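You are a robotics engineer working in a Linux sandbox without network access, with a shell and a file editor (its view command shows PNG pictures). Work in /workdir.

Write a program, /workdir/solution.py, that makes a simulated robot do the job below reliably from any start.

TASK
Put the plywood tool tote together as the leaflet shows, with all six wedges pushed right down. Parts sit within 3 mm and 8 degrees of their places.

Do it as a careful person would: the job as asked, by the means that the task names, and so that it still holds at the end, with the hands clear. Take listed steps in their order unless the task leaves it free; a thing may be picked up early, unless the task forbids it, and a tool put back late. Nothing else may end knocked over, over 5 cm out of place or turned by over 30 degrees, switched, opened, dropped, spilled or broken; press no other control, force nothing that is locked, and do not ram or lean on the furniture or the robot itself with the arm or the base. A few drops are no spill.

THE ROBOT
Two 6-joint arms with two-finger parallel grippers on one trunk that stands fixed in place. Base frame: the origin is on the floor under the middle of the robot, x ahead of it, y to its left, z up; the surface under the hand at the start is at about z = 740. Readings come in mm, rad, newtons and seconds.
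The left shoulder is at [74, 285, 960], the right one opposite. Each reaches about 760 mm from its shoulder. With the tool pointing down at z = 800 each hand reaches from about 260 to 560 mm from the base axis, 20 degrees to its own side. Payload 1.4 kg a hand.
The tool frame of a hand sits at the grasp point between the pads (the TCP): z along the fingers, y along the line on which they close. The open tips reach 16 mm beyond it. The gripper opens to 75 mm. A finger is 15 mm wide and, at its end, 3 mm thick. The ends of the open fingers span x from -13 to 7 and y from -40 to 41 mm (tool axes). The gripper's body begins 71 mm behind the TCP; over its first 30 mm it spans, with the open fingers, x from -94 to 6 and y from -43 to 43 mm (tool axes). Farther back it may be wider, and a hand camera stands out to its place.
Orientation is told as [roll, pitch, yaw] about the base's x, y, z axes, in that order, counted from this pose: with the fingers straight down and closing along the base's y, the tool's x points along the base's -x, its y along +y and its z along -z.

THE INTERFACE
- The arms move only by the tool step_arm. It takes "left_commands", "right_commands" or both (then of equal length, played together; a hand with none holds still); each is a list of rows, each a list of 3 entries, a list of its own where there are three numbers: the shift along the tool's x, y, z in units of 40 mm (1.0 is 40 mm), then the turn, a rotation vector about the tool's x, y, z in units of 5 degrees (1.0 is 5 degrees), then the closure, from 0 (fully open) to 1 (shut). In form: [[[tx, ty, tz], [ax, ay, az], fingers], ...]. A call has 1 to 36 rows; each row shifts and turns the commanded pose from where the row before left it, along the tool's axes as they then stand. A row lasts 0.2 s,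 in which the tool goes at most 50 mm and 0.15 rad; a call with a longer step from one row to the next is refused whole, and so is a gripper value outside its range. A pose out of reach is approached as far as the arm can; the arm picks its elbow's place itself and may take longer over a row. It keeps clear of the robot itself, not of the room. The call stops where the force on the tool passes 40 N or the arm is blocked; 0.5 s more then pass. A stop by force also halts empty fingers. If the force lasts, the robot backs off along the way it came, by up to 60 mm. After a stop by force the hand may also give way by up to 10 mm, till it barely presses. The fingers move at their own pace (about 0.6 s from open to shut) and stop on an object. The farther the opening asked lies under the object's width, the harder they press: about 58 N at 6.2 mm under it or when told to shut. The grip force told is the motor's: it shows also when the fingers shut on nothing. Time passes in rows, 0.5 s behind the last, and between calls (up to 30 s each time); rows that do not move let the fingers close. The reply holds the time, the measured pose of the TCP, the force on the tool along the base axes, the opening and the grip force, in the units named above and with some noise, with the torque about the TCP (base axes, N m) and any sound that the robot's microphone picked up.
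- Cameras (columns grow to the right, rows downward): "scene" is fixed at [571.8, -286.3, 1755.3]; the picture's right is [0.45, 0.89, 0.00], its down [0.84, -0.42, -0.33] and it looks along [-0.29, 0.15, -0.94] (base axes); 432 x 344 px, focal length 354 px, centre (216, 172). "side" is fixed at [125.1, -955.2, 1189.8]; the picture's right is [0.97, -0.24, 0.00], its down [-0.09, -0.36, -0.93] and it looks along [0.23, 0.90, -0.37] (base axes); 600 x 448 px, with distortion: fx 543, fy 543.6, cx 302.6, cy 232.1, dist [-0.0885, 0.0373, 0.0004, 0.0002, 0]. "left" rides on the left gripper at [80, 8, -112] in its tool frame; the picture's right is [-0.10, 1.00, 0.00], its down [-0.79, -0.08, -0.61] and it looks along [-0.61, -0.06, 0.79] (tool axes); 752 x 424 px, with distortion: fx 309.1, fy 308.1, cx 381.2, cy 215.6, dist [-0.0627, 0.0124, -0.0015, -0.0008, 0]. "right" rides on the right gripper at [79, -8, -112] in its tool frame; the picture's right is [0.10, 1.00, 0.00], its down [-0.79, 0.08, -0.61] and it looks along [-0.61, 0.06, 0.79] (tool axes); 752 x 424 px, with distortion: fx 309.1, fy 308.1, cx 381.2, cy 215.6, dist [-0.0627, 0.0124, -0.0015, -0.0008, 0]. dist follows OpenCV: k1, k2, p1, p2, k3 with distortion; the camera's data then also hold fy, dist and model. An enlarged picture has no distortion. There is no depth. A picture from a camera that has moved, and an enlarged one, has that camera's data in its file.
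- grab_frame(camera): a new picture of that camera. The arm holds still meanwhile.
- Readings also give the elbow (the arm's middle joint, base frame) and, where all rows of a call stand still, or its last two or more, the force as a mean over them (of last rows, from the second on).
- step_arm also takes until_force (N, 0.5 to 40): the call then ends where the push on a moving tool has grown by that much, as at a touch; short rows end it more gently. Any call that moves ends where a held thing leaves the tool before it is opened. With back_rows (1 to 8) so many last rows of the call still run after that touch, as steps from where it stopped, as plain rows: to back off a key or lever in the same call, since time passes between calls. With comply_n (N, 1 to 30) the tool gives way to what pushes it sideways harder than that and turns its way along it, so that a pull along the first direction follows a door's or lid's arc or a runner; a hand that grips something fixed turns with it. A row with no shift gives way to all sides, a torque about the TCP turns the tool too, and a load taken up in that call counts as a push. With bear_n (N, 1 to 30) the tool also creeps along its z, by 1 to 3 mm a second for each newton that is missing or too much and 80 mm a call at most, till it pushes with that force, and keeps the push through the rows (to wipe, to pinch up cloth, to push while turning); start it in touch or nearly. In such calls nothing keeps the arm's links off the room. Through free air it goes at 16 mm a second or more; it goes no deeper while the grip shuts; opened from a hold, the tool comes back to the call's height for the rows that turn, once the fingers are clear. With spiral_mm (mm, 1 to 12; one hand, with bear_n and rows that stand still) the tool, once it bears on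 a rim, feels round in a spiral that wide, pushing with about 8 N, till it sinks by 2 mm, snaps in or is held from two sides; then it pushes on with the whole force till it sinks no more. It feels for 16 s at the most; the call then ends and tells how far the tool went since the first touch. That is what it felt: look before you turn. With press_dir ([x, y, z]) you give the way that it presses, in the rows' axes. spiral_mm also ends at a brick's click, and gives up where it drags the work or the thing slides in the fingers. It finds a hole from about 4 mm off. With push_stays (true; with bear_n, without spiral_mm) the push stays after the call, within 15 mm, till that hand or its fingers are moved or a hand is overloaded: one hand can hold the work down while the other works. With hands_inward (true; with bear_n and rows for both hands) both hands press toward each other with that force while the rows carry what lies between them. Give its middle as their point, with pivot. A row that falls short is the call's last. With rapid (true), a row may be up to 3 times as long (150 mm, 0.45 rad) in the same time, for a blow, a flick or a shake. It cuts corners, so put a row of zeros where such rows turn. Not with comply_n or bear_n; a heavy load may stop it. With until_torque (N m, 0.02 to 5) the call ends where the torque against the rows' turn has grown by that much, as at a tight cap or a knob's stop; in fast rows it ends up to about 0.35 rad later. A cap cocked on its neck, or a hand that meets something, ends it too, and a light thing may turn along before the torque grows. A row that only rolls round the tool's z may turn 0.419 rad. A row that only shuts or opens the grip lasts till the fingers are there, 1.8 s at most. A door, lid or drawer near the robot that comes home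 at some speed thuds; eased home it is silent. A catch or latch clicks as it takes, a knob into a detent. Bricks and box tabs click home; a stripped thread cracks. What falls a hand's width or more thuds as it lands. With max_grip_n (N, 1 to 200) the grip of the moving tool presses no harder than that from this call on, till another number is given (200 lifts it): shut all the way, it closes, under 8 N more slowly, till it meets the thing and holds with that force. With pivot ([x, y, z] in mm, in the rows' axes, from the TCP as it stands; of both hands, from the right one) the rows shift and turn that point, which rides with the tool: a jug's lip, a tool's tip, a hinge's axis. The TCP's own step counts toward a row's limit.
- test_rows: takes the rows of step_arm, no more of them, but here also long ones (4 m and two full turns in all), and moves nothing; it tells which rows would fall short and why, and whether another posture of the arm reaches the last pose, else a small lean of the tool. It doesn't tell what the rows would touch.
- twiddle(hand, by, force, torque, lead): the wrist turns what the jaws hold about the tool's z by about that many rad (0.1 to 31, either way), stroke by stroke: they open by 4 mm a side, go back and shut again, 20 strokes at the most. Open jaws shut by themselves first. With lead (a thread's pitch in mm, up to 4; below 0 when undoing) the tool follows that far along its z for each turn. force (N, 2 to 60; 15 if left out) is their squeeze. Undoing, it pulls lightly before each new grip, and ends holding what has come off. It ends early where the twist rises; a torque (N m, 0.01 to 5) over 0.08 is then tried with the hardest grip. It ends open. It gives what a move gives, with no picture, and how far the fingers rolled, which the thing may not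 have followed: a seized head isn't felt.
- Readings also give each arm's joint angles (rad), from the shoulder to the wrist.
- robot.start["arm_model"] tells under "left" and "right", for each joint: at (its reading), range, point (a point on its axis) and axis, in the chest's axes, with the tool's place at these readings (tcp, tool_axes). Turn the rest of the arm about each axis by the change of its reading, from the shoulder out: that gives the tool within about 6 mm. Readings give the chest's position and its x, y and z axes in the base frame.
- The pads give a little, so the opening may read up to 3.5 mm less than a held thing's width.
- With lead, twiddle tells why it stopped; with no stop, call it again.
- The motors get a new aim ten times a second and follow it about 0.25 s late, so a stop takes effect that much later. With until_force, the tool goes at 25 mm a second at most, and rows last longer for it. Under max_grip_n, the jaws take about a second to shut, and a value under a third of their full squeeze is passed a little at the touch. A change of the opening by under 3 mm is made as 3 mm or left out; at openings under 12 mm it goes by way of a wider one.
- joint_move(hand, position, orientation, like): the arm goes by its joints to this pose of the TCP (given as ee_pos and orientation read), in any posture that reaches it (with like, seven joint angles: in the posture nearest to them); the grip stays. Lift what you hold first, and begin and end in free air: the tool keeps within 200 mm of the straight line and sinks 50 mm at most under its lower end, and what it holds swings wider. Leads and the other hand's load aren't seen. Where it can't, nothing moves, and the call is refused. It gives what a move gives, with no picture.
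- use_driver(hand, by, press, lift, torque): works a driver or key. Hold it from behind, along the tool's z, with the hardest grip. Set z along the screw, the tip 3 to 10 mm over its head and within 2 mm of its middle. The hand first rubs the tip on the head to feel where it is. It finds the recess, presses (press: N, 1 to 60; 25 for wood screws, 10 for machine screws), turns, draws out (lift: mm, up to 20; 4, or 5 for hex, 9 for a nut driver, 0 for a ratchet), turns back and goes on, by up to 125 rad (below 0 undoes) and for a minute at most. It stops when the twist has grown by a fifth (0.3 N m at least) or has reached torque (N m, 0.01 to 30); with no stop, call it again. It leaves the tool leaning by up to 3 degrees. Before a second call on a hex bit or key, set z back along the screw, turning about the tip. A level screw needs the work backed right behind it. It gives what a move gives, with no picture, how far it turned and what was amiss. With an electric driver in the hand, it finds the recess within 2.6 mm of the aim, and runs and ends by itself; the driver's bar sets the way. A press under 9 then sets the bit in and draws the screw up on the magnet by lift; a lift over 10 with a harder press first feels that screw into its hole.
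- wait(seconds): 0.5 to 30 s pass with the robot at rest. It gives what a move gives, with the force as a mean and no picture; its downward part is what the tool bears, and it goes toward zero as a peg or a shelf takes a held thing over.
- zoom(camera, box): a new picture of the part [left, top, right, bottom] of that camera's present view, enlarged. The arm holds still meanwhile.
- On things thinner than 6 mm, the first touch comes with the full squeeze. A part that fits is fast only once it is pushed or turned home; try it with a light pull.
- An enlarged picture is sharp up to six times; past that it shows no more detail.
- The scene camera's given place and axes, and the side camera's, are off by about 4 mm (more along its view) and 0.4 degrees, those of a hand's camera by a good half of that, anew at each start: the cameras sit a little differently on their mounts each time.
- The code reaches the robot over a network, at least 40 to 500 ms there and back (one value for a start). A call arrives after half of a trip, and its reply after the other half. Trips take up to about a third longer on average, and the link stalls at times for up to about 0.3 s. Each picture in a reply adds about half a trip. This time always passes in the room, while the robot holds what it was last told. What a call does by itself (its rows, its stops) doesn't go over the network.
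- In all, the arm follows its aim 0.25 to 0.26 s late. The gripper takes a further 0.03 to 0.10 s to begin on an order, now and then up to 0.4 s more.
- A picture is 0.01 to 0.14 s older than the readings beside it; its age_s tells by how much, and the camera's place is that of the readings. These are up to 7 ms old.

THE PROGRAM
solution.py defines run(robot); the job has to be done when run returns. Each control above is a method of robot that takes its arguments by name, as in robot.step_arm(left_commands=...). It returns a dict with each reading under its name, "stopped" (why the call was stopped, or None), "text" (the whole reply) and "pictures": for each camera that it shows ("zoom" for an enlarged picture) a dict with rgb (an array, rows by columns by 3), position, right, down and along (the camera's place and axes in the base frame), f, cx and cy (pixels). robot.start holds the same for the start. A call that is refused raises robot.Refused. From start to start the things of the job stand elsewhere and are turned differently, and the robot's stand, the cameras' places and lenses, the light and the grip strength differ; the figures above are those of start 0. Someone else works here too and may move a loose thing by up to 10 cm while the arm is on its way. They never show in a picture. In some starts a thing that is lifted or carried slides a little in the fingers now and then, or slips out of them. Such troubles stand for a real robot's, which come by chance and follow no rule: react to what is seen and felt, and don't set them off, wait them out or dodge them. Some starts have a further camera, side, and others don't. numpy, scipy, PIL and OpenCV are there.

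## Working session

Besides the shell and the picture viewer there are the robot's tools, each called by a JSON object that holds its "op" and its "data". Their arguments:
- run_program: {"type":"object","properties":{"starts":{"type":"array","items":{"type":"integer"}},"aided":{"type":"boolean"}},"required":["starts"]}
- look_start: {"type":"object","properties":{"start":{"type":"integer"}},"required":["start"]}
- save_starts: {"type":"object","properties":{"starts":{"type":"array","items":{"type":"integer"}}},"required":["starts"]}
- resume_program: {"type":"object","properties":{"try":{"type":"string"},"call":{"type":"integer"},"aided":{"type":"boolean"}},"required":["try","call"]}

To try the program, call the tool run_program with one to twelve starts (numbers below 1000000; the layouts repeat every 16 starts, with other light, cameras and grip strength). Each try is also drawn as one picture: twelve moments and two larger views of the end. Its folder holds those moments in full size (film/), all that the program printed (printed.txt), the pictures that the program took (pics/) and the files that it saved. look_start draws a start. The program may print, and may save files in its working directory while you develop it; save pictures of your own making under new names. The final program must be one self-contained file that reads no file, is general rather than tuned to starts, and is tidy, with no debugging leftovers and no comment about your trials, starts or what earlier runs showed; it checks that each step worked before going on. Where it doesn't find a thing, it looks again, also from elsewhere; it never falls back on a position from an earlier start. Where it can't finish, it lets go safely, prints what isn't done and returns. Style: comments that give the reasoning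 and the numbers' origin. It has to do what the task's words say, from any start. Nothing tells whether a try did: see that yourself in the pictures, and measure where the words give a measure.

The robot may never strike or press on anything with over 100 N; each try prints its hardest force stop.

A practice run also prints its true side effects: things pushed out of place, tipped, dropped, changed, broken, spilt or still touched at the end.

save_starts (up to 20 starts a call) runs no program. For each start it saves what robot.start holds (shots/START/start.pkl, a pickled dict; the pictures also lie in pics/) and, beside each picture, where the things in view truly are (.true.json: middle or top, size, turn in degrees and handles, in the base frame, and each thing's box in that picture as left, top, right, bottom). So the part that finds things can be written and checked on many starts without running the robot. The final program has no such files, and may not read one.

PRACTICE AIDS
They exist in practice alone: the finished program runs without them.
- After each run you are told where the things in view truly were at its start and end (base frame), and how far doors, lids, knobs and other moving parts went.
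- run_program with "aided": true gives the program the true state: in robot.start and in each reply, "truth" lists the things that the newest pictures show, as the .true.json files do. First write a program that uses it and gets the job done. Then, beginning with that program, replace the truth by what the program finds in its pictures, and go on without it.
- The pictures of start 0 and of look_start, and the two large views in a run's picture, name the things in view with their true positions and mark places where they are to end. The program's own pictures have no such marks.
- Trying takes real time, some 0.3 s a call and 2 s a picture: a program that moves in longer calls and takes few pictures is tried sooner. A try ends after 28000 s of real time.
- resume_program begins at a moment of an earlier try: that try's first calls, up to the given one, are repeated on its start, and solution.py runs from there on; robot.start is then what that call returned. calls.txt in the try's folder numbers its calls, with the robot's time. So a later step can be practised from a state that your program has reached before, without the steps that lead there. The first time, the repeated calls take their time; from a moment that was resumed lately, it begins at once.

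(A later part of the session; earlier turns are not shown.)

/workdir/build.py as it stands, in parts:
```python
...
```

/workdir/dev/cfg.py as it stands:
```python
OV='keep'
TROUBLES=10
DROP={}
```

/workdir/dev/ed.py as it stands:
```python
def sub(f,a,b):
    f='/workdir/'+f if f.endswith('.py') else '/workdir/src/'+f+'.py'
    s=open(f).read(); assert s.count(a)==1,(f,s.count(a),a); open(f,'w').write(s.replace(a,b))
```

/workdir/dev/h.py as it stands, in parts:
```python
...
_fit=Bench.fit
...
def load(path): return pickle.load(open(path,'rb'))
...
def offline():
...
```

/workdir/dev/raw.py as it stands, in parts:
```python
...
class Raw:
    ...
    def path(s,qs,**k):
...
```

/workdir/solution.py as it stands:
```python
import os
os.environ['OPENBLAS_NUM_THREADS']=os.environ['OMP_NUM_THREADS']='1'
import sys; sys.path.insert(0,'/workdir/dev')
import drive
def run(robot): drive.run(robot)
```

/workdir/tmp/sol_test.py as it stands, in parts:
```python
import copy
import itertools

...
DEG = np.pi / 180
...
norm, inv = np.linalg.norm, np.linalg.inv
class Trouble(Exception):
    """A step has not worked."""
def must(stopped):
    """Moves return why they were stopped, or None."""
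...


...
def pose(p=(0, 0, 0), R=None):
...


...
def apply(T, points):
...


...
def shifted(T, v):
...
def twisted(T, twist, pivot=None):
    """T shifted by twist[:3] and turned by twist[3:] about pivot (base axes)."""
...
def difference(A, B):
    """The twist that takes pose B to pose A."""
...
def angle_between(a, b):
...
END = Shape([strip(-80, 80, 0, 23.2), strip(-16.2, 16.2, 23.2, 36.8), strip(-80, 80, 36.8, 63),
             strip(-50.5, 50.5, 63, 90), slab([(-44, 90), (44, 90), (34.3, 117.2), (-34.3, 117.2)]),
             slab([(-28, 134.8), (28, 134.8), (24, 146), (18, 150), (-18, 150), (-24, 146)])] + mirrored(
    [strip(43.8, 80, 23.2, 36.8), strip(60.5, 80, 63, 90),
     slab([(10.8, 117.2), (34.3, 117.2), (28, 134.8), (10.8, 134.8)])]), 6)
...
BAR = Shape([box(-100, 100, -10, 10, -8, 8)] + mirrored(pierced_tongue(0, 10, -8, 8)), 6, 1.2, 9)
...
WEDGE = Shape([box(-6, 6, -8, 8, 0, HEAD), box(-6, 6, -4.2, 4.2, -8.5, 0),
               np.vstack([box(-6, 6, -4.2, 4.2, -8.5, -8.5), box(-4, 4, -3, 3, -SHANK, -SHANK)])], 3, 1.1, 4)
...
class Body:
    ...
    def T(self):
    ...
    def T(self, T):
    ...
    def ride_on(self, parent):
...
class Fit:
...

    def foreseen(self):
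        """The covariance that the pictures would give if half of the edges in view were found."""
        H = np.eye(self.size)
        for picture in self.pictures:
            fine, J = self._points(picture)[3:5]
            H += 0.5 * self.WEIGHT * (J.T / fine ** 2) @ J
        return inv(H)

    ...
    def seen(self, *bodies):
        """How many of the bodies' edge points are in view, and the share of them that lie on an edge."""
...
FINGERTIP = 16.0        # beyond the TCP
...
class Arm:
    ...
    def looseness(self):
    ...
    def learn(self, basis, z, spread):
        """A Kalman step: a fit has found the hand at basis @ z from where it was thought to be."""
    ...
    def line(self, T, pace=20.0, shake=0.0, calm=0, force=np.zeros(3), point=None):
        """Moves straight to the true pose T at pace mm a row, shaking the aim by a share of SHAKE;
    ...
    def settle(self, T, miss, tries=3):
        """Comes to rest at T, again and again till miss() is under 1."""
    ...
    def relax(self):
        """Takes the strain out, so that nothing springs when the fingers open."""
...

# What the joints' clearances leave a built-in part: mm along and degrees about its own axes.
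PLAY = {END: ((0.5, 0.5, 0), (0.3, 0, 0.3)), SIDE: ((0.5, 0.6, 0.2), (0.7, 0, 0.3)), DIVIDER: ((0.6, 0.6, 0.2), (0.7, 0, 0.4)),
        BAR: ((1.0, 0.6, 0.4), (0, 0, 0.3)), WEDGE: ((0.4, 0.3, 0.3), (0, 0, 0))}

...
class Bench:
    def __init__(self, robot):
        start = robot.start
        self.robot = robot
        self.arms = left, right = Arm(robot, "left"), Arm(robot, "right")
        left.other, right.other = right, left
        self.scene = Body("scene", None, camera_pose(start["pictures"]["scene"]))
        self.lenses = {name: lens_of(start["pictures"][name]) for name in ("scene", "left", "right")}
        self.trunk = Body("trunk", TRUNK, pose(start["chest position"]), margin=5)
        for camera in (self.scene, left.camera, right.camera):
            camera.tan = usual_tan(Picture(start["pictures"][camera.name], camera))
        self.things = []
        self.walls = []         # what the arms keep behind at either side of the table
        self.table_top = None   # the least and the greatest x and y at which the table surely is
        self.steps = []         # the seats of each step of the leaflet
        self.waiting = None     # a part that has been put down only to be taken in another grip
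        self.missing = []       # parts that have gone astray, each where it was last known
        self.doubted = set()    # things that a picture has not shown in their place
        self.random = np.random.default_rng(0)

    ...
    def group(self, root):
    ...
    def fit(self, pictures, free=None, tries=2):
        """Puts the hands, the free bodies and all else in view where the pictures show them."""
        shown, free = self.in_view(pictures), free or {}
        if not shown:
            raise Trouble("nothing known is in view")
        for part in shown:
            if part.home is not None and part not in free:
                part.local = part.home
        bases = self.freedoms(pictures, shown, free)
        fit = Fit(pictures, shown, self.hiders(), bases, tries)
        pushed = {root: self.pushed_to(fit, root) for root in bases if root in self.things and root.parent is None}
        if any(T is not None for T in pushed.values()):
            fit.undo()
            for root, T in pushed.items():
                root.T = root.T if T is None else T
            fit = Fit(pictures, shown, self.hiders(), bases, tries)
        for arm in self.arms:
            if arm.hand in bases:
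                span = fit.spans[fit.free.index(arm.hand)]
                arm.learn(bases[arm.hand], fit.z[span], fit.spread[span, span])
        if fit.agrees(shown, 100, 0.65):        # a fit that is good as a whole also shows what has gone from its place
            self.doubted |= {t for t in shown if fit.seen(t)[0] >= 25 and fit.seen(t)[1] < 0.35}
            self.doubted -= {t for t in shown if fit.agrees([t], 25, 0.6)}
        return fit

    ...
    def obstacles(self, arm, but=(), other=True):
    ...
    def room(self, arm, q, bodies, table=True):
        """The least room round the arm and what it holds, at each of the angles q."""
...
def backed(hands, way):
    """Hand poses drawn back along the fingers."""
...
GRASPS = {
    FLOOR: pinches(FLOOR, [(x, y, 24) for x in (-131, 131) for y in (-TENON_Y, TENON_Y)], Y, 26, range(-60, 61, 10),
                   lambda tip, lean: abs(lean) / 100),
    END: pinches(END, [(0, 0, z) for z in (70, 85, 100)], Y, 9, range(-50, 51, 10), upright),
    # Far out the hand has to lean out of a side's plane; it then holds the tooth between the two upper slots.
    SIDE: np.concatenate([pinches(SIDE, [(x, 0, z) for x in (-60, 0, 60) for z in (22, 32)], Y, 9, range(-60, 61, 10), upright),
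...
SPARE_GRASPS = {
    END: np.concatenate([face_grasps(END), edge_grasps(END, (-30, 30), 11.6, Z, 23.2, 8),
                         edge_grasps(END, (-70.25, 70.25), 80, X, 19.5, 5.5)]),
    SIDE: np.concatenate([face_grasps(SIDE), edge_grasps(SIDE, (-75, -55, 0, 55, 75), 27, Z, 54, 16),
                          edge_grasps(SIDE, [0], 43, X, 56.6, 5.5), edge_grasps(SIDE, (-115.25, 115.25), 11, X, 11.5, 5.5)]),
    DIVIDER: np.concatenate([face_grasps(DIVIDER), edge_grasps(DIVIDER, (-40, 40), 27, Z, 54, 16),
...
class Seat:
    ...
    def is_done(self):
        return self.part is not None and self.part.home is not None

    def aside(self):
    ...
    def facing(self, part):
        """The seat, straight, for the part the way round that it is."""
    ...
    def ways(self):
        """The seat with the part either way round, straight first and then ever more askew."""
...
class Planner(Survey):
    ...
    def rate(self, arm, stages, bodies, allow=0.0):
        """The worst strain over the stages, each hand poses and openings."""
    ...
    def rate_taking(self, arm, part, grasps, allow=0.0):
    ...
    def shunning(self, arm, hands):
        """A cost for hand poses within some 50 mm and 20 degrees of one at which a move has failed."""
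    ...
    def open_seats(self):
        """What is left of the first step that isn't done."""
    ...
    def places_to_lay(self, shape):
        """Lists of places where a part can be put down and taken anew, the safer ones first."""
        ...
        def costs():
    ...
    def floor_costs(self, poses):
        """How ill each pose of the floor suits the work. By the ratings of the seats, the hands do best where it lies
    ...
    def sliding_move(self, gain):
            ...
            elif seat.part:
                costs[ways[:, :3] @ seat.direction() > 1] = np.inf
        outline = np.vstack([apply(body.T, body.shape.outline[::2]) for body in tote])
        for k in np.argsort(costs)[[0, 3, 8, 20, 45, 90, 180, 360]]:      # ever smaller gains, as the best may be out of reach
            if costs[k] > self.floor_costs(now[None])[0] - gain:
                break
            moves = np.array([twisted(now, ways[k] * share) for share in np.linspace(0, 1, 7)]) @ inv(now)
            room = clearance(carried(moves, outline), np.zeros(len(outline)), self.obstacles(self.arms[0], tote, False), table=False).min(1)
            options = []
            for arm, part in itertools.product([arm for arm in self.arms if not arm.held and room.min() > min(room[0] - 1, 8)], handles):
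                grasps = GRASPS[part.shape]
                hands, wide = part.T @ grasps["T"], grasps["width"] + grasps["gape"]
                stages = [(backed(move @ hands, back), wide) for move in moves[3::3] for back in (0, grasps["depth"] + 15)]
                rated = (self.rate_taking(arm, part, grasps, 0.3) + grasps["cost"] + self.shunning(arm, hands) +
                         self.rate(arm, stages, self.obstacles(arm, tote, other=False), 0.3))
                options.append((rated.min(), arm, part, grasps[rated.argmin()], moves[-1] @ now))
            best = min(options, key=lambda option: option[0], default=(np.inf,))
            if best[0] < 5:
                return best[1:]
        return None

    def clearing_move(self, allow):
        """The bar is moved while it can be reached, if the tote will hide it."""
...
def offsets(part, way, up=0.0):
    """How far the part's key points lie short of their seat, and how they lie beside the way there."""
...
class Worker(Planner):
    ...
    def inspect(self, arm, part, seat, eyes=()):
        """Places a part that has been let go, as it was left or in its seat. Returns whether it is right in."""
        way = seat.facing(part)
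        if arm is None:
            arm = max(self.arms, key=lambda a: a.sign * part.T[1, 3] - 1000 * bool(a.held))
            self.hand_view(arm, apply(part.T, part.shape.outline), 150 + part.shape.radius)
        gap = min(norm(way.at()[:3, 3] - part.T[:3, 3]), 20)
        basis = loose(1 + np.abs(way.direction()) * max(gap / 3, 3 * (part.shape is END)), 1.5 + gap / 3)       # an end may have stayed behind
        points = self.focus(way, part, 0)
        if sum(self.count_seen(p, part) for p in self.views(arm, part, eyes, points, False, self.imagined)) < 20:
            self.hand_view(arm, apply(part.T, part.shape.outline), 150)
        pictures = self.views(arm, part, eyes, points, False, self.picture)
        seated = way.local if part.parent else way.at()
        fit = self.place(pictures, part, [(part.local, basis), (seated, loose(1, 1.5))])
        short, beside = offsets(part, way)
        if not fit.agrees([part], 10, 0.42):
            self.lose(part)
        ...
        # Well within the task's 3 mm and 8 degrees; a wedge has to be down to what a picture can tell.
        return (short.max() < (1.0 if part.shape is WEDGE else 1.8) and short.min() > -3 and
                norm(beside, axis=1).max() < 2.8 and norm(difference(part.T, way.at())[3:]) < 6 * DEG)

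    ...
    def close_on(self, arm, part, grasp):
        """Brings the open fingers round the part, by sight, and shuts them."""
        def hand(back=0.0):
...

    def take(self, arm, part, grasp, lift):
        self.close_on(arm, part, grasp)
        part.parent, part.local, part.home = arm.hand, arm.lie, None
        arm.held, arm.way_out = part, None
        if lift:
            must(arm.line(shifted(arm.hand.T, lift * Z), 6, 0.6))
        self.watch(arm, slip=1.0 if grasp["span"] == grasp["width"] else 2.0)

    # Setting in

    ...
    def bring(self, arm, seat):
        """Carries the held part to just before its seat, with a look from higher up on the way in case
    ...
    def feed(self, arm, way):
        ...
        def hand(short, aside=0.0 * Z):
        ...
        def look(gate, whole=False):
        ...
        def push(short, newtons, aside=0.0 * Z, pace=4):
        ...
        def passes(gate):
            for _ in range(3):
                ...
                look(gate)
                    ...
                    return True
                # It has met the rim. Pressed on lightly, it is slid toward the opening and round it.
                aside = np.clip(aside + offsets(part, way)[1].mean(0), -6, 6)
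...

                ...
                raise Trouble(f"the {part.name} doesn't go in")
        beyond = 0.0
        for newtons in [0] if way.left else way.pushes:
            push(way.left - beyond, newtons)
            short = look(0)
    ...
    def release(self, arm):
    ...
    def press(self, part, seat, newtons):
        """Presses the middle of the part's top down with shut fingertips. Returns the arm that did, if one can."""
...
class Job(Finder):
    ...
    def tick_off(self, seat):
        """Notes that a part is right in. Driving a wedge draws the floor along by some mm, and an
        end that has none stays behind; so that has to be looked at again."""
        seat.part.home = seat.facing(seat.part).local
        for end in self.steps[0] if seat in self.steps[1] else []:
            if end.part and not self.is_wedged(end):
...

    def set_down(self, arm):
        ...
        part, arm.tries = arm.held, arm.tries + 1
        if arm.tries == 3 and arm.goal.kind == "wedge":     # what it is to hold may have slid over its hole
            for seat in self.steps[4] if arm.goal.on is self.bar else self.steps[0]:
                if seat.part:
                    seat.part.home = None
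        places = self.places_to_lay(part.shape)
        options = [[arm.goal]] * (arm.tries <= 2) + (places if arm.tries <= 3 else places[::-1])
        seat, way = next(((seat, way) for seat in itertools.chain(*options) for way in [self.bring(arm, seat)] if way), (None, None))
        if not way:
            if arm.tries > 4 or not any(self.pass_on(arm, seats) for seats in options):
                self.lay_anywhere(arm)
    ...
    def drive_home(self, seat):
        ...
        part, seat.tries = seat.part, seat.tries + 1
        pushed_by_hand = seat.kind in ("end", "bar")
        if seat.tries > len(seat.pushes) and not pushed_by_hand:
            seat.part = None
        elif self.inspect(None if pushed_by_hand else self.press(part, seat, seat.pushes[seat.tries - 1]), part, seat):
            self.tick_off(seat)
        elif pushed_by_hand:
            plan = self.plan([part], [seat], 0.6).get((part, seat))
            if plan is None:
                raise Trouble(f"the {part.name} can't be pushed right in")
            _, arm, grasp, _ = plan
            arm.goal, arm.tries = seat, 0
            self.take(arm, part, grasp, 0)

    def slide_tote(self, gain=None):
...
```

```bash
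cd /workdir; cat dev/drive.py; cat dev/h.py | head -80
```

```text
"""dev driver: runs the job with checkpoints; settings in /workdir/dev/cfg.py"""
import h
from h import *
class Enough(Exception): pass
def run(robot):
    cfg={};exec(open('/workdir/dev/cfg.py').read(),cfg)
    h.OV=cfg.get('OV',True)
    h.VERBOSE=cfg.get('VERBOSE',False)
    lib.MOST_TROUBLES=cfg.get('TROUBLES',25)
    robot=begin(robot)
    step=Job.step;n=[0]
    def stepped(job):
        if job.steps: keep(f'ck_{robot.n}',job);say('CHECKPOINT',robot.n,'cpu',round(time.process_time()))
        n[0]+=1
        if n[0]>cfg.get('STEPS',999): raise Enough('steps used')
        try: return step(job)
        except ValueError: say(traceback.format_exc());raise
    Job.step=stepped
    drop=cfg.get('DROP',{}).get(int(os.getcwd().split('start')[-1].split('_')[0]))
    if drop:
        bring=Worker.bring;seen=[]
        def dropping(job,arm,seat):
            if seat.kind==drop[0] and arm.held not in seen:
                seen.append(arm.held)
                if len(seen)==drop[1]:
                    way=job.best_way(arm,seat);T=shifted(way.at(way.depth+15),60*Z+4*way.aside())@inv(arm.held.local)
                    q=arm.reach(T,2)
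                    if not spare(q)>0: q=arm.angles(shifted(T,-20*Z))
                    job.make_room(arm,[T])
                    c=np.array([arm.q]+job.route(arm,q,job.obstacles(arm)));g=np.r_[0,np.cumsum(travel_time(c[1:],c[:-1]))];u=g[-1]*drop[2]
                    job.go_by(arm,list(c[1:][g[1:]<u])+[np.array([np.interp(u,g,x) for x in c.T])])
                    say('DEV DROP',arm.held.T[:3,3].round());arm.set_opening(40);arm.set_opening(0);raise Trouble('dev drop')
            return bring(job,arm,seat)
        Worker.bring=dropping
    def main():
        if cfg.get('RESUME'):
            job=load(cfg['RESUME']);attach(job,robot);patch(job);robot.n=int(cfg['RESUME'].split('_')[-1][:-4]);job.troubles=0
        else: job=Job(robot)
        if cfg.get('EXP'): exec(open(cfg['EXP']).read(),{**vars(h),'job':job,'robot':robot});return
        job.work();keep(f'end_{robot.n}',job)
    guarded(main)
"""dev harness: records calls, saves overlays of fits, checkpoints"""
import lib,copyreg,traceback,io
from lib import *
_names={id(v):k for k,v in vars(lib).items() if isinstance(v,Shape)}
for i,s in enumerate(FINGERS): _names[id(s)]=f'FINGERS[{i}]'
for i,s in enumerate(LINKS): _names[id(s)]=f'LINKS[{i}]'
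def _shape(n): return eval(n,vars(lib))
copyreg.pickle(Shape,lambda s:(_shape,(_names[id(s)],)))
def _shape_name(s): return _names.get(id(s))
def _none(): return None
class Spy:
    def __init__(s,robot):
        s.robot=robot;s.start=robot.start;s.Refused=robot.Refused;s.n=0;s.time=robot.start['time'];s.last=robot.start;s.truth=robot.start.get('truth');s.log=[];s.worst=0
    def __reduce__(s): return (_none,())
    def __getattr__(s,name):
        f=getattr(s.robot,name)
        def call(**k):
            s.n+=1
            r=f(**k);s.time=r.get('time',s.time)
            if 'left_ee_pos' in r: s.last=r
            if r.get('truth') is not None and r.get('pictures'): s.truth=r['truth']
            if r.get('stopped'): say('  !! stopped:',r['stopped'])
            t=r.get('text','')
            for line in t.splitlines():
                if 'sound' in line.lower() or 'hear' in line.lower(): say('  !! ',line[:150])
            s.log.append((s.n,name,k,{a:b for a,b in r.items() if a not in('pictures','truth')}))
            return r
        return call
spy=None;LOG=None;OV=True;count=[0]
def say(*a):
    LOG.write(f'[{spy.n:4d} {spy.time:6.1f}] '+' '.join(str(x) for x in a)+'\n');LOG.flush()
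lib.say=say
_fit=Bench.fit
def fit(self,pictures,free=None,tries=2,**k):
    before={t:t.T for t in self.things+[a.hand for a in self.arms]};t0=time.process_time()
    pre=dumps((self,pictures,free,tries,k)) if OV=='keep' else None
    f=_fit(self,pictures,free,tries,**k)
    count[0]+=1;tag=f'{spy.n:04d}_{count[0]%10}'
    txt=[]
    for b in f.free:
        if b in before:
            d=difference(b.T,before[b])
            if norm(d[:3])>1 or norm(d[3:])>DEG: txt.append(f'{b.name[:5]}:{d[:3].round(1).tolist()}{(d[3:]/DEG).round(1).tolist()}'.replace(' ',''))
    sup=' '.join(f'{b.name[:3]}{f.seen(b)[0]}/{f.seen(b)[1]*100:.0f}' for b in f.shown if f.seen(b)[0]>8 and (f.seen(b)[1]<.6 or (free and b in free) or b.name=='floor'))
    say(f'  fit {tag} {"".join(p.camera.name[0] for p in pictures)} {time.process_time()-t0:.1f}s',' '.join(txt),'|',sup)
    if OV:
        ims=[overlay(f,i) for i in range(len(pictures))]
        h=max(i.shape[0] for i in ims)
        cv2.imwrite(f'o{tag}.jpg',np.hstack([np.pad(i,((0,h-i.shape[0]),(0,0),(0,0))) for i in ims])[...,::-1],[1,88])
        if pre: open(f'f{tag}.pkl','wb').write(pre)
    return f
Bench.fit=fit
def _pic(camera,rgb,f,centre,dist,size):
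    d={'f':f[0],'fy':f[1],'cx':centre[0]+.5,'cy':centre[1]+.5,'dist':dist,'size':size}
    if rgb is not None: d['rgb']=cv2.imdecode(rgb,1)
    return Picture(d,camera)
copyreg.pickle(Picture,lambda p:(_pic,(p.camera,None if p.rgb is None else cv2.imencode('.png',p.rgb)[1],p.f,p.centre,p.dist,p.size)))
def dumps(x): return pickle.dumps(x)
def keep(name,x): open(name+'.pkl','wb').write(dumps(x))
def load(path): return pickle.load(open(path,'rb'))
def attach(job,robot):
    job.robot=robot
    for a in job.arms: a.robot=robot
def begin(robot):
    global spy,LOG
    spy=Spy(robot);LOG=open('log.txt','w');return spy
def offline():
    global spy,LOG,OV
    class S: n=0;time=0
    spy=S();LOG=sys.stdout;OV=False
_picture=Bench.picture
PICS=[]
def picture(self,*a,**k):
    p=_picture(self,*a,**k)
    if OV=='keep': keep(f'p{spy.n:04d}',(self,p,a,k))
    return p
Bench.picture=picture
def guarded(f):
    try: f()
    except Exception:
```

```bash
cd /workdir/dev; cat > t65.py <<'EOF'
import h,glob,sys
from h import *
h.offline(); lib.say=h.say=lambda *a:None
run,a,b=sys.argv[1],int(sys.argv[2]),int(sys.argv[3])
lib.PLAY[BAR]=((float(sys.argv[4]),0.6,0.4),(0,0,0.3))
out=[];e=0
for f in sorted(glob.glob(f'/workdir/runs/{run}/f*.pkl')):
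    n=int(f.split('/')[-1][1:5]) if f.split('/')[-1][1:5].isdigit() else -1
    if not a<=n<=b: continue
    job,pictures,free,tries,k=load(f)
    if job.bar.home is None: continue
    job.bar.home=job.bar.home.copy(); job.bar.home[0,3]=e
    fit=h._fit(job,pictures,free,tries)
    if job.bar in fit.free:
        sp=fit.spans[fit.free.index(job.bar)]
        e=job.bar.local[0,3]
        out.append(f'{n}:{e:.1f}±{np.sqrt(fit.spread[sp,sp][0,0])*float(sys.argv[4]):.1f}({fit.seen(job.bar)[0]},{fit.seen(job.bar)[1]:.2f})')
print(' '.join(out))
EOF
python t65.py 039_start66 665 860 3 & python t65.py 039_start46 688 800 3; wait; python t65.py 039_start57 640 800 3 & python t65.py 039_start72 600 800 3; wait
```

```text
693:0.0±3.0(65,0.97) 702:0.0±3.0(23,0.96) 705:-0.1±0.6(142,0.96) 708:0.2±0.4(199,0.86) 711:-0.4±0.2(449,0.95) 716:-0.6±0.2(285,0.94) 719:0.7±0.2(276,0.94) 723:-2.5±0.2(268,0.94) 726:-6.4±0.2(270,0.95) 731:-6.1±0.2(309,0.95) 735:-6.0±0.6(110,0.84) 745:-5.9±0.3(293,0.92) 748:-5.2±0.9(129,0.66) 751:-6.1±0.2(468,0.86) 754:-6.1±0.2(242,0.87) 757:-6.1±0.3(228,0.86) 761:-6.1±0.3(228,0.88) 765:-6.0±0.2(228,0.89) 769:-6.1±0.3(216,0.89) 773:-6.2±0.3(248,0.83) 776:-6.3±0.3(227,0.86) 780:-6.0±0.2(232,0.89) 784:-6.0±0.3(233,0.85) 788:-6.0±0.3(226,0.87) 791:-5.7±0.3(237,0.85) 794:-5.8±0.3(231,0.85) 798:-5.6±0.3(230,0.87)
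668:-0.3±2.9(99,0.86) 675:-1.3±2.4(53,0.89) 678:-0.6±0.8(140,1.00) 681:-2.2±0.7(128,0.77) 684:-0.7±0.2(448,0.96) 689:-0.8±0.2(305,0.98) 692:1.1±0.2(301,0.97) 696:-3.9±0.2(267,0.97) 699:-7.1±0.2(259,0.95) 704:-7.1±0.2(297,0.92) 708:-7.3±0.2(125,0.99) 715:-7.8±0.2(124,1.00) 717:-7.8±0.3(129,0.99) 726:-7.6±0.3(130,0.99) 728:-7.7±0.3(121,0.98) 735:-7.8±0.3(126,0.98) 738:-8.0±0.5(340,0.95) 740:-8.0±0.6(158,0.96) 742:-8.0±0.7(135,0.95) 745:-7.9±0.6(164,0.95) 748:-7.2±0.6(332,0.84) 751:-6.9±0.5(315,0.92) 753:-7.2±2.6(82,0.99) 755:-7.9±2.5(79,1.00) 757:-8.9±2.5(55,0.98) 759:-8.9±3.0(5,1.00) 767:-8.7±2.9(105,0.95) 774:-8.7±3.0(6,1.00) 777:-7.4±0.5(209,0.93) 781:-7.6±0.2(282,0.86) 784:-7.8±0.2(360,0.92) 789:-7.7±0.3(233,0.88) 792:-7.7±0.3(243,0.89) 797:-7.8±0.3(241,0.89) 800:-8.4±0.3(233,0.89) 804:-6.3±0.3(232,0.88) 808:-6.4±0.3(231,0.90) 812:-8.9±0.3(235,0.89) 816:-8.7±0.3(241,0.90) 819:-8.8±0.3(230,0.89) 823:-6.4±0.3(226,0.88) 827:-8.7±0.3(228,0.91) 831:-8.2±0.3(230,0.90) 835:-8.1±0.3(242,0.88) 839:-8.2±0.3(239,0.91) 843:-8.0±0.3(246,0.89) 846:-8.0±0.3(241,0.89) 850:-5.9±0.3(234,0.89) 854:-7.3±0.3(231,0.91) 858:-8.1±0.3(234,0.89)
640:0.0±3.0(64,0.92) 654:0.8±0.5(228,0.93) 657:1.7±0.6(144,0.94) 660:0.5±0.3(422,0.90) 665:-0.1±0.3(284,0.90) 668:-0.2±0.3(282,0.89) 672:4.2±0.3(277,0.93) 675:4.5±0.3(264,0.87) 680:4.0±0.2(291,0.87) 684:5.2±1.6(43,0.93) 691:5.2±3.0(9,0.78) 694:3.4±0.6(165,0.93) 697:4.8±0.7(111,0.84) 700:4.3±0.3(362,0.92) 704:4.6±0.3(228,0.90) 707:4.7±0.3(213,0.88) 710:0.8±0.2(232,0.91) 715:-0.2±0.2(254,0.88) 717:-0.1±0.4(213,0.94) 719:-0.2±0.4(167,0.91)
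694:2.2±1.0(111,0.97) 706:0.7±0.4(225,0.96) 709:0.6±0.2(262,0.93) 712:0.5±0.2(411,0.96) 716:1.1±0.2(255,0.96) 719:1.2±0.2(246,0.97) 722:-1.8±0.2(231,0.92) 727:-1.4±0.2(263,0.98) 731:-3.0±2.1(61,0.98) 738:-3.9±1.9(22,1.00) 741:-3.9±0.7(149,0.93) 744:-1.1±0.6(123,0.88) 747:-1.0±0.3(374,0.90) 752:-1.6±0.3(237,0.89) 755:-1.5±0.3(232,0.88) 758:-1.5±0.3(233,0.90) 761:-1.5±0.3(214,0.87) 764:0.7±0.2(225,0.90) 769:1.1±0.2(254,0.91) 772:0.9±0.3(112,0.98) 775:0.8±0.3(107,0.97)
```

```bash
cd /workdir; cat > tmp/e2.py <<'EOF'
import sys; sys.path.insert(0,'/workdir/dev')
from ed import sub
sub('a_base','import copy\n','import contextlib\nimport copy\n')
sub('g_bench','''# What the joints' clearances leave a built-in part: mm along and degrees about its own axes.
''','''# What the joints' clearances leave a built-in part: mm along and degrees about its own axes.
# The bar has no shoulders, and slides lengthwise at a touch.
''')
sub('g_bench','BAR: ((1.0, 0.6, 0.4), (0, 0, 0.3))','BAR: ((3.0, 0.6, 0.4), (0, 0, 0.3))')
sub('g_bench','''        for arm in self.arms:
            if arm.hand in bases:
                span = fit.spans[fit.free.index(arm.hand)]
                arm.learn(bases[arm.hand], fit.z[span], fit.spread[span, span])
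''','''        for arm in self.arms:
            if arm.hand in bases:
                arm.learn(bases[arm.hand], *fit.result(arm.hand))
        if self.bar in shown and self.bar.home is not None and self.bar not in free and fit.result(self.bar)[1][0, 0] < 0.25 ** 2:
            self.bar.home = shifted(self.bar.home, X * (self.bar.local - self.bar.home)[0, 3])      # its slide is seen clearly
''')
sub('g_bench','''        self.things = []
        self.walls''','''        self.things = []
        self.floor = self.block = self.rest = self.bar = None
        self.walls''')
sub('c_fit','''    def foreseen(self):''','''    def result(self, body):
        """How far a free body was moved, and the covariance of that, both in the sigmas of its looseness."""
        span = self.spans[self.free.index(body)]
        return self.z[span], self.spread[span, span]

    def foreseen(self):''')
sub('i_plan','''        return self.part is not None and self.part.home is not None
''','''        """Whether the part is right in and, if it is the bar, hasn't slid by 2 mm since."""
        return self.part is not None and self.part.home is not None and abs((self.part.home - self.local)[0, 3]) < 2
''')
sub('i_plan','''            options = []
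            for arm, part in itertools.product([arm for arm in self.arms if not arm.held and room.min() > min(room[0] - 1, 8)], handles):
                grasps = GRASPS[part.shape]
                hands, wide = part.T @ grasps["T"], grasps["width"] + grasps["gape"]
                stages = [(backed(move @ hands, back), wide) for move in moves[3::3] for back in (0, grasps["depth"] + 15)]
                rated = (self.rate_taking(arm, part, grasps, 0.3) + grasps["cost"] + self.shunning(arm, hands) +
                         self.rate(arm, stages, self.obstacles(arm, tote, other=False), 0.3))
                options.append((rated.min(), arm, part, grasps[rated.argmin()], moves[-1] @ now))
            best = min(options, key=lambda option: option[0], default=(np.inf,))
            if best[0] < 5:
                say("SLIDE", ways[k][:2].round(), round(ways[k][5] / DEG), "cost", self.floor_costs(now[None]).round(1), costs[k].round(1), best[1].side, best[2].name, round(best[0], 1))
                return best[1:]
        return None
''','''            best = self.best_handle(handles, moves[3::3], tote) if room.min() > min(room[0] - 1, 8) else (np.inf,)
            if best[0] < 5:
                say("SLIDE", ways[k][:2].round(), round(ways[k][5] / DEG), "cost", self.floor_costs(now[None]).round(1), costs[k].round(1), best[1].side, best[2].name, round(best[0], 1))
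                return *best[1:], moves[-1] @ now
        return None

    def best_handle(self, handles, moves, drawn):
        """Cost, arm, handle and grasp with which the drawn things are best taken through the moves."""
        options = []
        for arm, part in itertools.product([arm for arm in self.arms if not arm.held], handles):
            grasps = np.concatenate([GRASPS[BAR], SPARE_GRASPS[BAR]]) if part is self.bar else GRASPS[part.shape].copy()
            grasps["come"], grasps["span"] = grasps["T"], grasps["width"]       # a built-in part can't roll
            hands, wide = part.T @ grasps["T"], grasps["width"] + grasps["gape"]
            stages = [(backed(move @ hands, back), wide) for move in moves for back in (0, grasps["depth"] + 15)]
            rated = (self.rate_taking(arm, part, grasps, 0.3) + grasps["cost"] + self.shunning(arm, hands) +
                     self.rate(arm, stages, self.obstacles(arm, drawn, other=False), 0.3))
            options.append((rated.min(), arm, part, grasps[rated.argmin()]))
        return min(options, key=lambda option: option[0], default=(np.inf,))
''')
sub('j_work','''max(gap / 3, 3 * (part.shape is END)), 1.5 + gap / 3)       # an end may have stayed behind
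''','''max(gap / 3, 3 * (seat.kind in ("end", "bar"))), 1.5 + gap / 3)       # these may slide
''')
sub('j_work','''    def take(self, arm, part, grasp, lift):''','''    @contextlib.contextmanager
    def handling(self, arm, part, grasp):
        """Takes hold of a part of the tote, and lets go whatever happens, since it must not be lifted."""
        self.close_on(arm, part, grasp)
        try:
            yield
        finally:
            self.release(arm)

    def take(self, arm, part, grasp, lift):''')
sub('j_work','''                # It has met the rim. Pressed''','''                if way.on is self.bar and self.bar.home[0, 3] * np.sign(way.local[0, 3]) < -2.5:
                    raise Trouble("the bar has slid, and the end covers its hole")
                # It has met the rim. Pressed''')
sub('j_work','''        beyond = 0.0
        for newtons in [0] if way.left else way.pushes:
''','''        # A hard push that meets nothing makes the soft arm swerve, so a wedge is first lowered freely.
        # One in the bar then also draws that back to the middle.
        for _ in range(3 * (way.kind == "wedge")):
            slide = self.bar.home[0, 3] * (way.on is self.bar) if self.bar.home is not None else 0
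            push(way.left + 1, 0, -slide * self.floor.T[:3, 0])
            look(0)
            if way.on is not self.bar or abs(self.bar.home[0, 3]) < 1:
                break
        beyond = 0.0
        for newtons in [0] if way.left else way.pushes:
''')
sub('k_job','''        if arm.tries == 3 and arm.goal.kind == "wedge":     # what it is to hold may have slid over its hole
            for seat in self.steps[4] if arm.goal.on is self.bar else self.steps[0]:
                if seat.part:
                    seat.part.home = None
        places = self.places_to_lay(part.shape)
        options = [[arm.goal]] * (arm.tries <= 2) + (places if arm.tries <= 3 else places[::-1])
        seat, way = next(((seat, way) for seat in itertools.chain(*options) for way in [self.bring(arm, seat)] if way), (None, None))
        if not way:
''','''        if arm.goal.kind == "wedge" and (arm.tries == 3 or arm.goal not in self.open_seats()):
            arm.tries = max(arm.tries, 3)
            for seat in self.steps[4] if arm.goal.on is self.bar else self.steps[0]:        # this may have slid over the hole
                if seat.part:
                    seat.part.home = None
        places = self.places_to_lay(part.shape)
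        options = [[arm.goal]] * (arm.tries <= 2) + (places if arm.tries <= 3 else places[::-1])
        options = [[arm.goal]] if arm.goal.part is part else options        # carrying it off would drag the tote along
        seat, way = next(((seat, way) for seat in itertools.chain(*options) for way in [self.bring(arm, seat)] if way), (None, None))
        if not way and arm.goal.part is part:
            part.ride_on(self.floor)
            self.release(arm)
            raise Trouble(f"the {part.name} can't be pushed right in")
        if not way:
''')
sub('k_job','''        pushed_by_hand = seat.kind in ("end", "bar")
        if seat.tries > len(seat.pushes) and not pushed_by_hand:
            seat.part = None
        elif self.inspect(None if pushed_by_hand else self.press(part, seat, seat.pushes[seat.tries - 1]), part, seat):
            self.tick_off(seat)
        elif pushed_by_hand:
            plan = self.plan([part], [seat], 0.6).get((part, seat))
            if plan is None:
                raise Trouble(f"the {part.name} can't be pushed right in")
            _, arm, grasp, _ = plan
            arm.goal, arm.tries = seat, 0
            self.take(arm, part, grasp, 0)
''','''        sideways = seat.kind in ("end", "bar")
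        if seat.tries > len(seat.pushes) and not sideways:
            seat.part = None
        elif self.inspect(None if sideways else self.press(part, seat, seat.pushes[seat.tries - 1]), part, seat):
            self.tick_off(seat)
        elif seat.kind == "bar":
            self.centre_bar(seat)
        elif seat.kind == "end":
            plan = self.plan([part], [seat], 0.6).get((part, seat))
            if plan is None or seat.tries > 6:
                raise Trouble("an end can't be pushed right on")
            _, arm, grasp, _ = plan
            arm.goal, arm.tries = seat, 0
            self.take(arm, part, grasp, 0)

    def centre_bar(self, seat):
        """Draws the bar, which lies in both windows, to the middle of the tote."""
        bar, middle = self.bar, seat.facing(self.bar).local
        bar.local = bar.home = shifted(middle, X * bar.local[0, 3])
        cost, *handle = self.best_handle([bar], [pose(-bar.home[0, 3] * self.floor.T[:3, 0])], self.group(bar))
        if cost == np.inf or seat.tries > 6:
            raise Trouble("the bar can't be brought to the middle")
        arm = handle[0]
        say("CENTRE BAR", bar.home[0, 3].round(1), arm.side, round(cost, 1), apply(handle[2]["T"], FINGERTIP * Z).round(), handle[2]["width"])
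        with self.handling(*handle):
            along = self.floor.T[:3, 0]
            goal = shifted(arm.hand.T, -bar.home[0, 3] * along)
            must(arm.settle(goal, lambda: abs((arm.hand.T - goal)[:3, 3] @ along) / 0.7))
            bar.local, bar.home = middle, None      # it is looked at once more
            arm.relax()
''')
sub('k_job','''        self.close_on(arm, part, grasp)
        grip = inv(self.floor.T) @ arm.hand.T
        stopped = arm.line(goal @ grip, 6, 0.6, 3)
        arm.relax()
        self.floor.T = twisted(self.floor.T, difference(arm.hand.T @ inv(grip), self.floor.T) * (1, 1, 0, 0, 0, 1))
        self.release(arm)
        must(stopped)
''','''        with self.handling(arm, part, grasp):
            grip = inv(self.floor.T) @ arm.hand.T
            stopped = arm.line(goal @ grip, 6, 0.6, 3)
            arm.relax()
            self.floor.T = twisted(self.floor.T, difference(arm.hand.T @ inv(grip), self.floor.T) * (1, 1, 0, 0, 0, 1))
        must(stopped)
''')
sub('k_job','''        seat.part.home = seat.facing(seat.part).local
        for end''','''        seat.part.home, seat.tries = seat.facing(seat.part).local, 0
        for end''')
EOF
python tmp/e2.py; python build.py tmp/sol_test.py; grep -n "seat.tries\|\.tries" src/*.py
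```

```text
2998 lines; longest 164
src/e_arm.py:130:        self.goal, self.tries = None, 0     # the seat that the held part is meant for, and how often that was tried
src/i_plan.py:123:        self.part, self.tries = None, 0
src/k_job.py:46:                seat.part, seat.tries = part, 0
src/k_job.py:189:        arm.goal, arm.tries = seat, 0
src/k_job.py:204:        arm.busy, other.tries = True, arm.tries
src/k_job.py:237:        seat.part.home, seat.tries = seat.facing(seat.part).local, 0
src/k_job.py:244:        part, arm.tries = arm.held, arm.tries + 1
src/k_job.py:245:        if arm.goal.kind == "wedge" and (arm.tries == 3 or arm.goal not in self.open_seats()):
src/k_job.py:246:            arm.tries = max(arm.tries, 3)
src/k_job.py:251:        options = [[arm.goal]] * (arm.tries <= 2) + (places if arm.tries <= 3 else places[::-1])
src/k_job.py:259:            if arm.tries > 4 or not any(self.pass_on(arm, seats) for seats in options):
src/k_job.py:276:                seat.part, seat.tries = part, seat.tries * (seat.part is part)
src/k_job.py:289:        part, seat.tries = seat.part, seat.tries + 1
src/k_job.py:291:        if seat.tries > len(seat.pushes) and not sideways:
src/k_job.py:293:        elif self.inspect(None if sideways else self.press(part, seat, seat.pushes[seat.tries - 1]), part, seat):
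src/k_job.py:299:            if plan is None or seat.tries > 6:
src/k_job.py:302:            arm.goal, arm.tries = seat, 0
src/k_job.py:310:        if cost == np.inf or seat.tries > 6:
src/k_job.py:346:                arm.grasp["width"], arm.tries = arm.gap + 1, 3
src/k_job.py:405:                arm.tries = max(arm.tries, 3)
```

```bash
cd /workdir; cat > tmp/e3.py <<'EOF'
import sys; sys.path.insert(0,'/workdir/dev')
from ed import sub
sub('j_work','''            slide = self.bar.home[0, 3] * (way.on is self.bar) if self.bar.home is not None else 0
            push(way.left + 1, 0, -slide * self.floor.T[:3, 0])
''','''            push(way.left + 1, 0, -self.floor.T[:3, 0] * (self.bar.home[0, 3] if way.on is self.bar else 0))
''')
sub('j_work','''        return (short.max() < (1.0 if part.shape is WEDGE else 1.8) and short.min() > -3 and
                norm(beside''','''        least, most = (-3, 1.0) if part.shape is WEDGE else (-1.3, 1.3) if seat.kind == "bar" else (-3, 1.8)
        return (least < short.min() and short.max() < most and
                norm(beside''')
sub('k_job','''        options = [[arm.goal]] if arm.goal.part is part else options        # carrying it off would drag the tote along
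''','''        in_joint = arm.goal.part is part and offsets(part, arm.goal.facing(part))[0].min() < arm.goal.depth
        options = [[arm.goal]] if in_joint else options     # carrying it off would drag the tote along
''')
sub('k_job','''        if not way and arm.goal.part is part:
''','''        if not way and in_joint:
''')
sub('i_plan','''hasn't slid by 2 mm since."""''','''hasn't slid by over 2 mm since."""''')
sub('i_plan','''[0, 3]) < 2
''','''[0, 3]) < 2.3
''')
EOF
python tmp/e3.py; python build.py tmp/sol_test.py; cat > dev/cfg.py <<'EOF'
OV='keep'
TROUBLES=10
DROP={}
RESUME='/workdir/runs/039_start66/ck_704.pkl'
EOF
cd dev; cat > t66.py <<'EOF'
import h,glob,sys
from h import *
h.offline()
for run in sys.argv[1:]:
    cks=sorted(glob.glob(f'/workdir/runs/{run}/ck_*.pkl'),key=lambda f:int(f.split('_')[-1][:-4]))
    out=[]
    for f in cks:
        job=load(f)
        if job.bar.parent is job.floor and not any(a.held for a in job.arms):
            n=sum(s.part is not None for s in job.steps[5])
            if n in [o[0] for o in out] or n==2: continue
            c,arm,part,g=job.best_handle([job.bar],[pose(5*job.floor.T[:3,0])],job.group(job.bar))
            out.append((n,round(c,1),arm.side,apply(g['T'],FINGERTIP*Z).round().tolist(),g['width'],round(angle_between((job.bar.T@g['T'])[:3,2],-Z)/DEG)))
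    print(run,job.floor.T[:2,3].round(),out)
EOF
python t66.py 039_start66 039_start46 039_start72 039_start57 038_start31 038_start56 036_start43 031_start4
```

```text
2999 lines; longest 164
039_start66 [479.  22.] [(0, np.float64(0.8), 'left', [124.0, 0.0, -6.0], np.float64(20.0), 50), (1, np.float64(0.9), 'left', [124.0, 0.0, -6.0], np.float64(20.0), 50)]
039_start46 [481.  44.] [(0, np.float64(0.8), 'left', [124.0, 0.0, -6.0], np.float64(20.0), 20), (1, np.float64(1.1), 'left', [124.0, 0.0, -6.0], np.float64(20.0), 30)]
039_start72 [511. -50.] [(0, np.float64(1.1), 'left', [124.0, 0.0, -6.0], np.float64(20.0), 50), (1, np.float64(1.3), 'right', [0.0, 0.0, -4.0], np.float64(20.0), 40)]
039_start57 [437.  87.] [(0, np.float64(0.8), 'left', [124.0, 0.0, -6.0], np.float64(20.0), 10), (1, np.float64(0.8), 'left', [0.0, 0.0, -4.0], np.float64(20.0), 30)]
038_start31 [445.  -8.] [(0, np.float64(0.7), 'left', [124.0, 0.0, -6.0], np.float64(20.0), 50), (1, np.float64(0.8), 'right', [-80.0, 0.0, -4.0], np.float64(20.0), 10)]
038_start56 [505. -87.] [(0, np.float64(1.1), 'right', [-124.0, 0.0, -6.0], np.float64(20.0), 10), (1, np.float64(1.2), 'right', [0.0, 0.0, -4.0], np.float64(20.0), 40)]
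036_start43 [507.  11.] [(0, np.float64(1.0), 'left', [124.0, 0.0, -6.0], np.float64(20.0), 50), (1, np.float64(1.2), 'left', [124.0, 0.0, -6.0], np.float64(20.0), 60)]Traceback (most recent call last):
  File "/workdir/dev/t66.py", line 12, in <module>
    c,arm,part,g=job.best_handle([job.bar],[pose(5*job.floor.T[:3,0])],job.group(job.bar))
                 ~~~~~~~~~~~~~~~^^^^^^^^^^^^^^^^^^^^^^^^^^^^^^^^^^^^^^^^^^^^^^^^^^^^^^^^^^
  File "/workdir/src/i_plan.py", line 435, in best_handle
    rated = (self.rate_taking(arm, part, grasps, 0.3) + grasps["cost"] + self.shunning(arm, hands) +
             ~~~~~~~~~~~~~~~~^^^^^^^^^^^^^^^^^^^^^^^^
  File "/workdir/src/i_plan.py", line 197, in rate_taking
    bodies = self.obstacles(arm, [part], other=False)
  File "/workdir/src/g_bench.py", line 145, in obstacles
    bodies = [t for t in self.things if t is not arm.held and t not in but] + [self.trunk] + self.walls
                                                                                             ^^^^^^^^^^
AttributeError: 'Job' object has no attribute 'walls'
```

{"op": "resume_program", "data": {"try": "039_start66", "call": 704}}

```text
start 66: the program ran to its end; ended at 1227 s after 93 calls; force stops 0; side effects: none; picture: runs/040_start66/film.png
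truly, at the start (base frame, mm): tote floor middle [516.0, 42.0, 758.0], turned -99.0 degrees; handle bar middle [644.0, 66.0, 767.0], turned -91.0 degrees; tote end middle [517.0, 422.0, 824.0], turned 1.0 degrees; tote side middle [518.0, 367.0, 776.0], turned 1.0 degrees; tote divider middle [520.0, 312.0, 776.0], turned 1.0 degrees; tote end middle [514.0, -370.0, 824.0], turned -1.0 degrees; tote side middle [515.0, -315.0, 776.0], turned -1.0 degrees; tote divider middle [515.0, -260.0, 776.0], turned -1.0 degrees; wedge middle [370.0, 145.0, 770.0], turned -90.0 degrees; wedge middle [336.0, 127.0, 763.0], turned 123.0 degrees; wedge middle [370.0, 53.0, 770.0], turned -90.0 degrees; wedge middle [370.0, 7.0, 770.0], turned -90.0 degrees; wedge middle [404.0, -19.0, 763.0], turned -177.0 degrees; wedge middle [403.0, -108.0, 763.0], turned -58.0 degrees; wedge block middle [370.0, 30.0, 754.0], turned -90.0 degrees; right panel holder middle [515.0, -315.0, 752.0], turned -91.0 degrees
truly, at the end (base frame, mm): tote floor middle [482.0, 18.0, 758.0], turned -88.0 degrees; handle bar middle [482.0, 18.0, 866.0], turned -88.0 degrees; tote end middle [478.0, 123.0, 815.0], turned 2.0 degrees; tote side middle [537.0, 20.0, 803.0], turned -88.0 degrees; tote divider middle [480.0, 52.0, 803.0], turned 2.0 degrees; tote end middle [485.0, -86.0, 815.0], turned 2.0 degrees; tote side middle [426.0, 17.0, 803.0], turned 92.0 degrees; tote divider middle [482.0, -16.0, 803.0], turned 2.0 degrees; wedge middle [448.0, 134.0, 778.0], turned -88.0 degrees; wedge middle [508.0, 136.0, 778.0], turned 92.0 degrees; wedge middle [477.0, 135.0, 876.0], turned -88.0 degrees; wedge middle [485.0, -97.0, 876.0], turned -88.0 degrees; wedge middle [455.0, -99.0, 778.0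], turned -88.0 degrees; wedge middle [515.0, -97.0, 778.0], turned 92.0 degrees
The tote is together and all six wedges are down.
```

```bash
cd /workdir; W=170 ./lg 040_start66 | grep -v -e "in hand" -e CHECKP -e "route sag"; cat > dev/cfg.py <<'EOF'
OV='keep'
TROUBLES=10
DROP={}
EOF
```

```text
[ 704 1070.2] PRESS right 12 lean 19 0.4
[ 704 1070.2] back off right [8.]
[ 708 1076.5] left at [0.4] [[4.7, -0.3, 0.0]] [-0. 0.6 -0.4] (38, 1.0)
[ 715 1087.0] left at [-0.3] [[-0.3, -0.3, 0.0]] [0.1 0.3 0.1] (40, 0.97)
[ 718 1090.4] left at [-7.2] [[-0.0, -1.1, -0.9]] [-1.5 0.4 -0.4] (225, 0.92)
[ 718 1090.4] CENTRE BAR -7.2 left 1.1 [ 0. 0. -4.] 20.0
[ 726 1109.2] take miss 0.76 [ 0.65 -0.91 -1.89 0.14 0.04 -0.1 ]
[ 727 1110.9] gap 19.1
[ 736 1125.6] left at [-1.7] [[-0.0, 0.3, -0.3]] [-0.2 -0.1 0.1] (227, 0.87)
[ 736 1125.6] CENTRE BAR -1.7 left 1.0 [124. 0. -6.] 20.0
[ 744 1142.1] take miss 0.5 [ 0.91 0.03 1.25 0.1 0.08 -0.24]
[ 745 1143.8] gap 19.5
[ 753 1156.2] left at [0.5] [[0.0, 0.3, -0.1]] [-0.5 -0.1 0. ] (242, 0.85)
[ 753 1156.2] ===== wedge [476. 137. 875.] part [359. 59. 768.] left 1.9 left 0.0 ask 0.0 lean 35 w 16.0
[ 761 1169.8] take miss 0.76 [ 1.02 -0.56 -1.91 -0.07 -0.12 0.34]
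[ 762 1171.4] gap 14.8
[ 768 1179.4] way wedge left 0.0 ask 0.0
[ 770 1183.8] doubt with other 0.27
[ 773 1183.8] at [45.] [[-8.5, 3.1, 0.0]] [-1.1 0.1 -0.1]
[ 777 1191.7] at [26.2] [[-1.1, -0.2, 0.0]] [-0. -0.3 0.3]
[ 780 1195.4] at [14.] [[0.6, -0.3, 0.0]] [-0.1 0.1 -0.3]
[ 783 1198.9] at [0.] [[-0.3, -0.2, 0.0]] [-0.2 -0.1 -0.2]
[ 786 1201.8] at [-0.1] [[-0.2, -0.3, 0.0]] [-0.2 -0.1 -0.2]
[ 791 1206.9] left at [0.1] [[0.1, -0.4, 0.0]] [-0. 0.5 -0.3] (75, 1.0)
```

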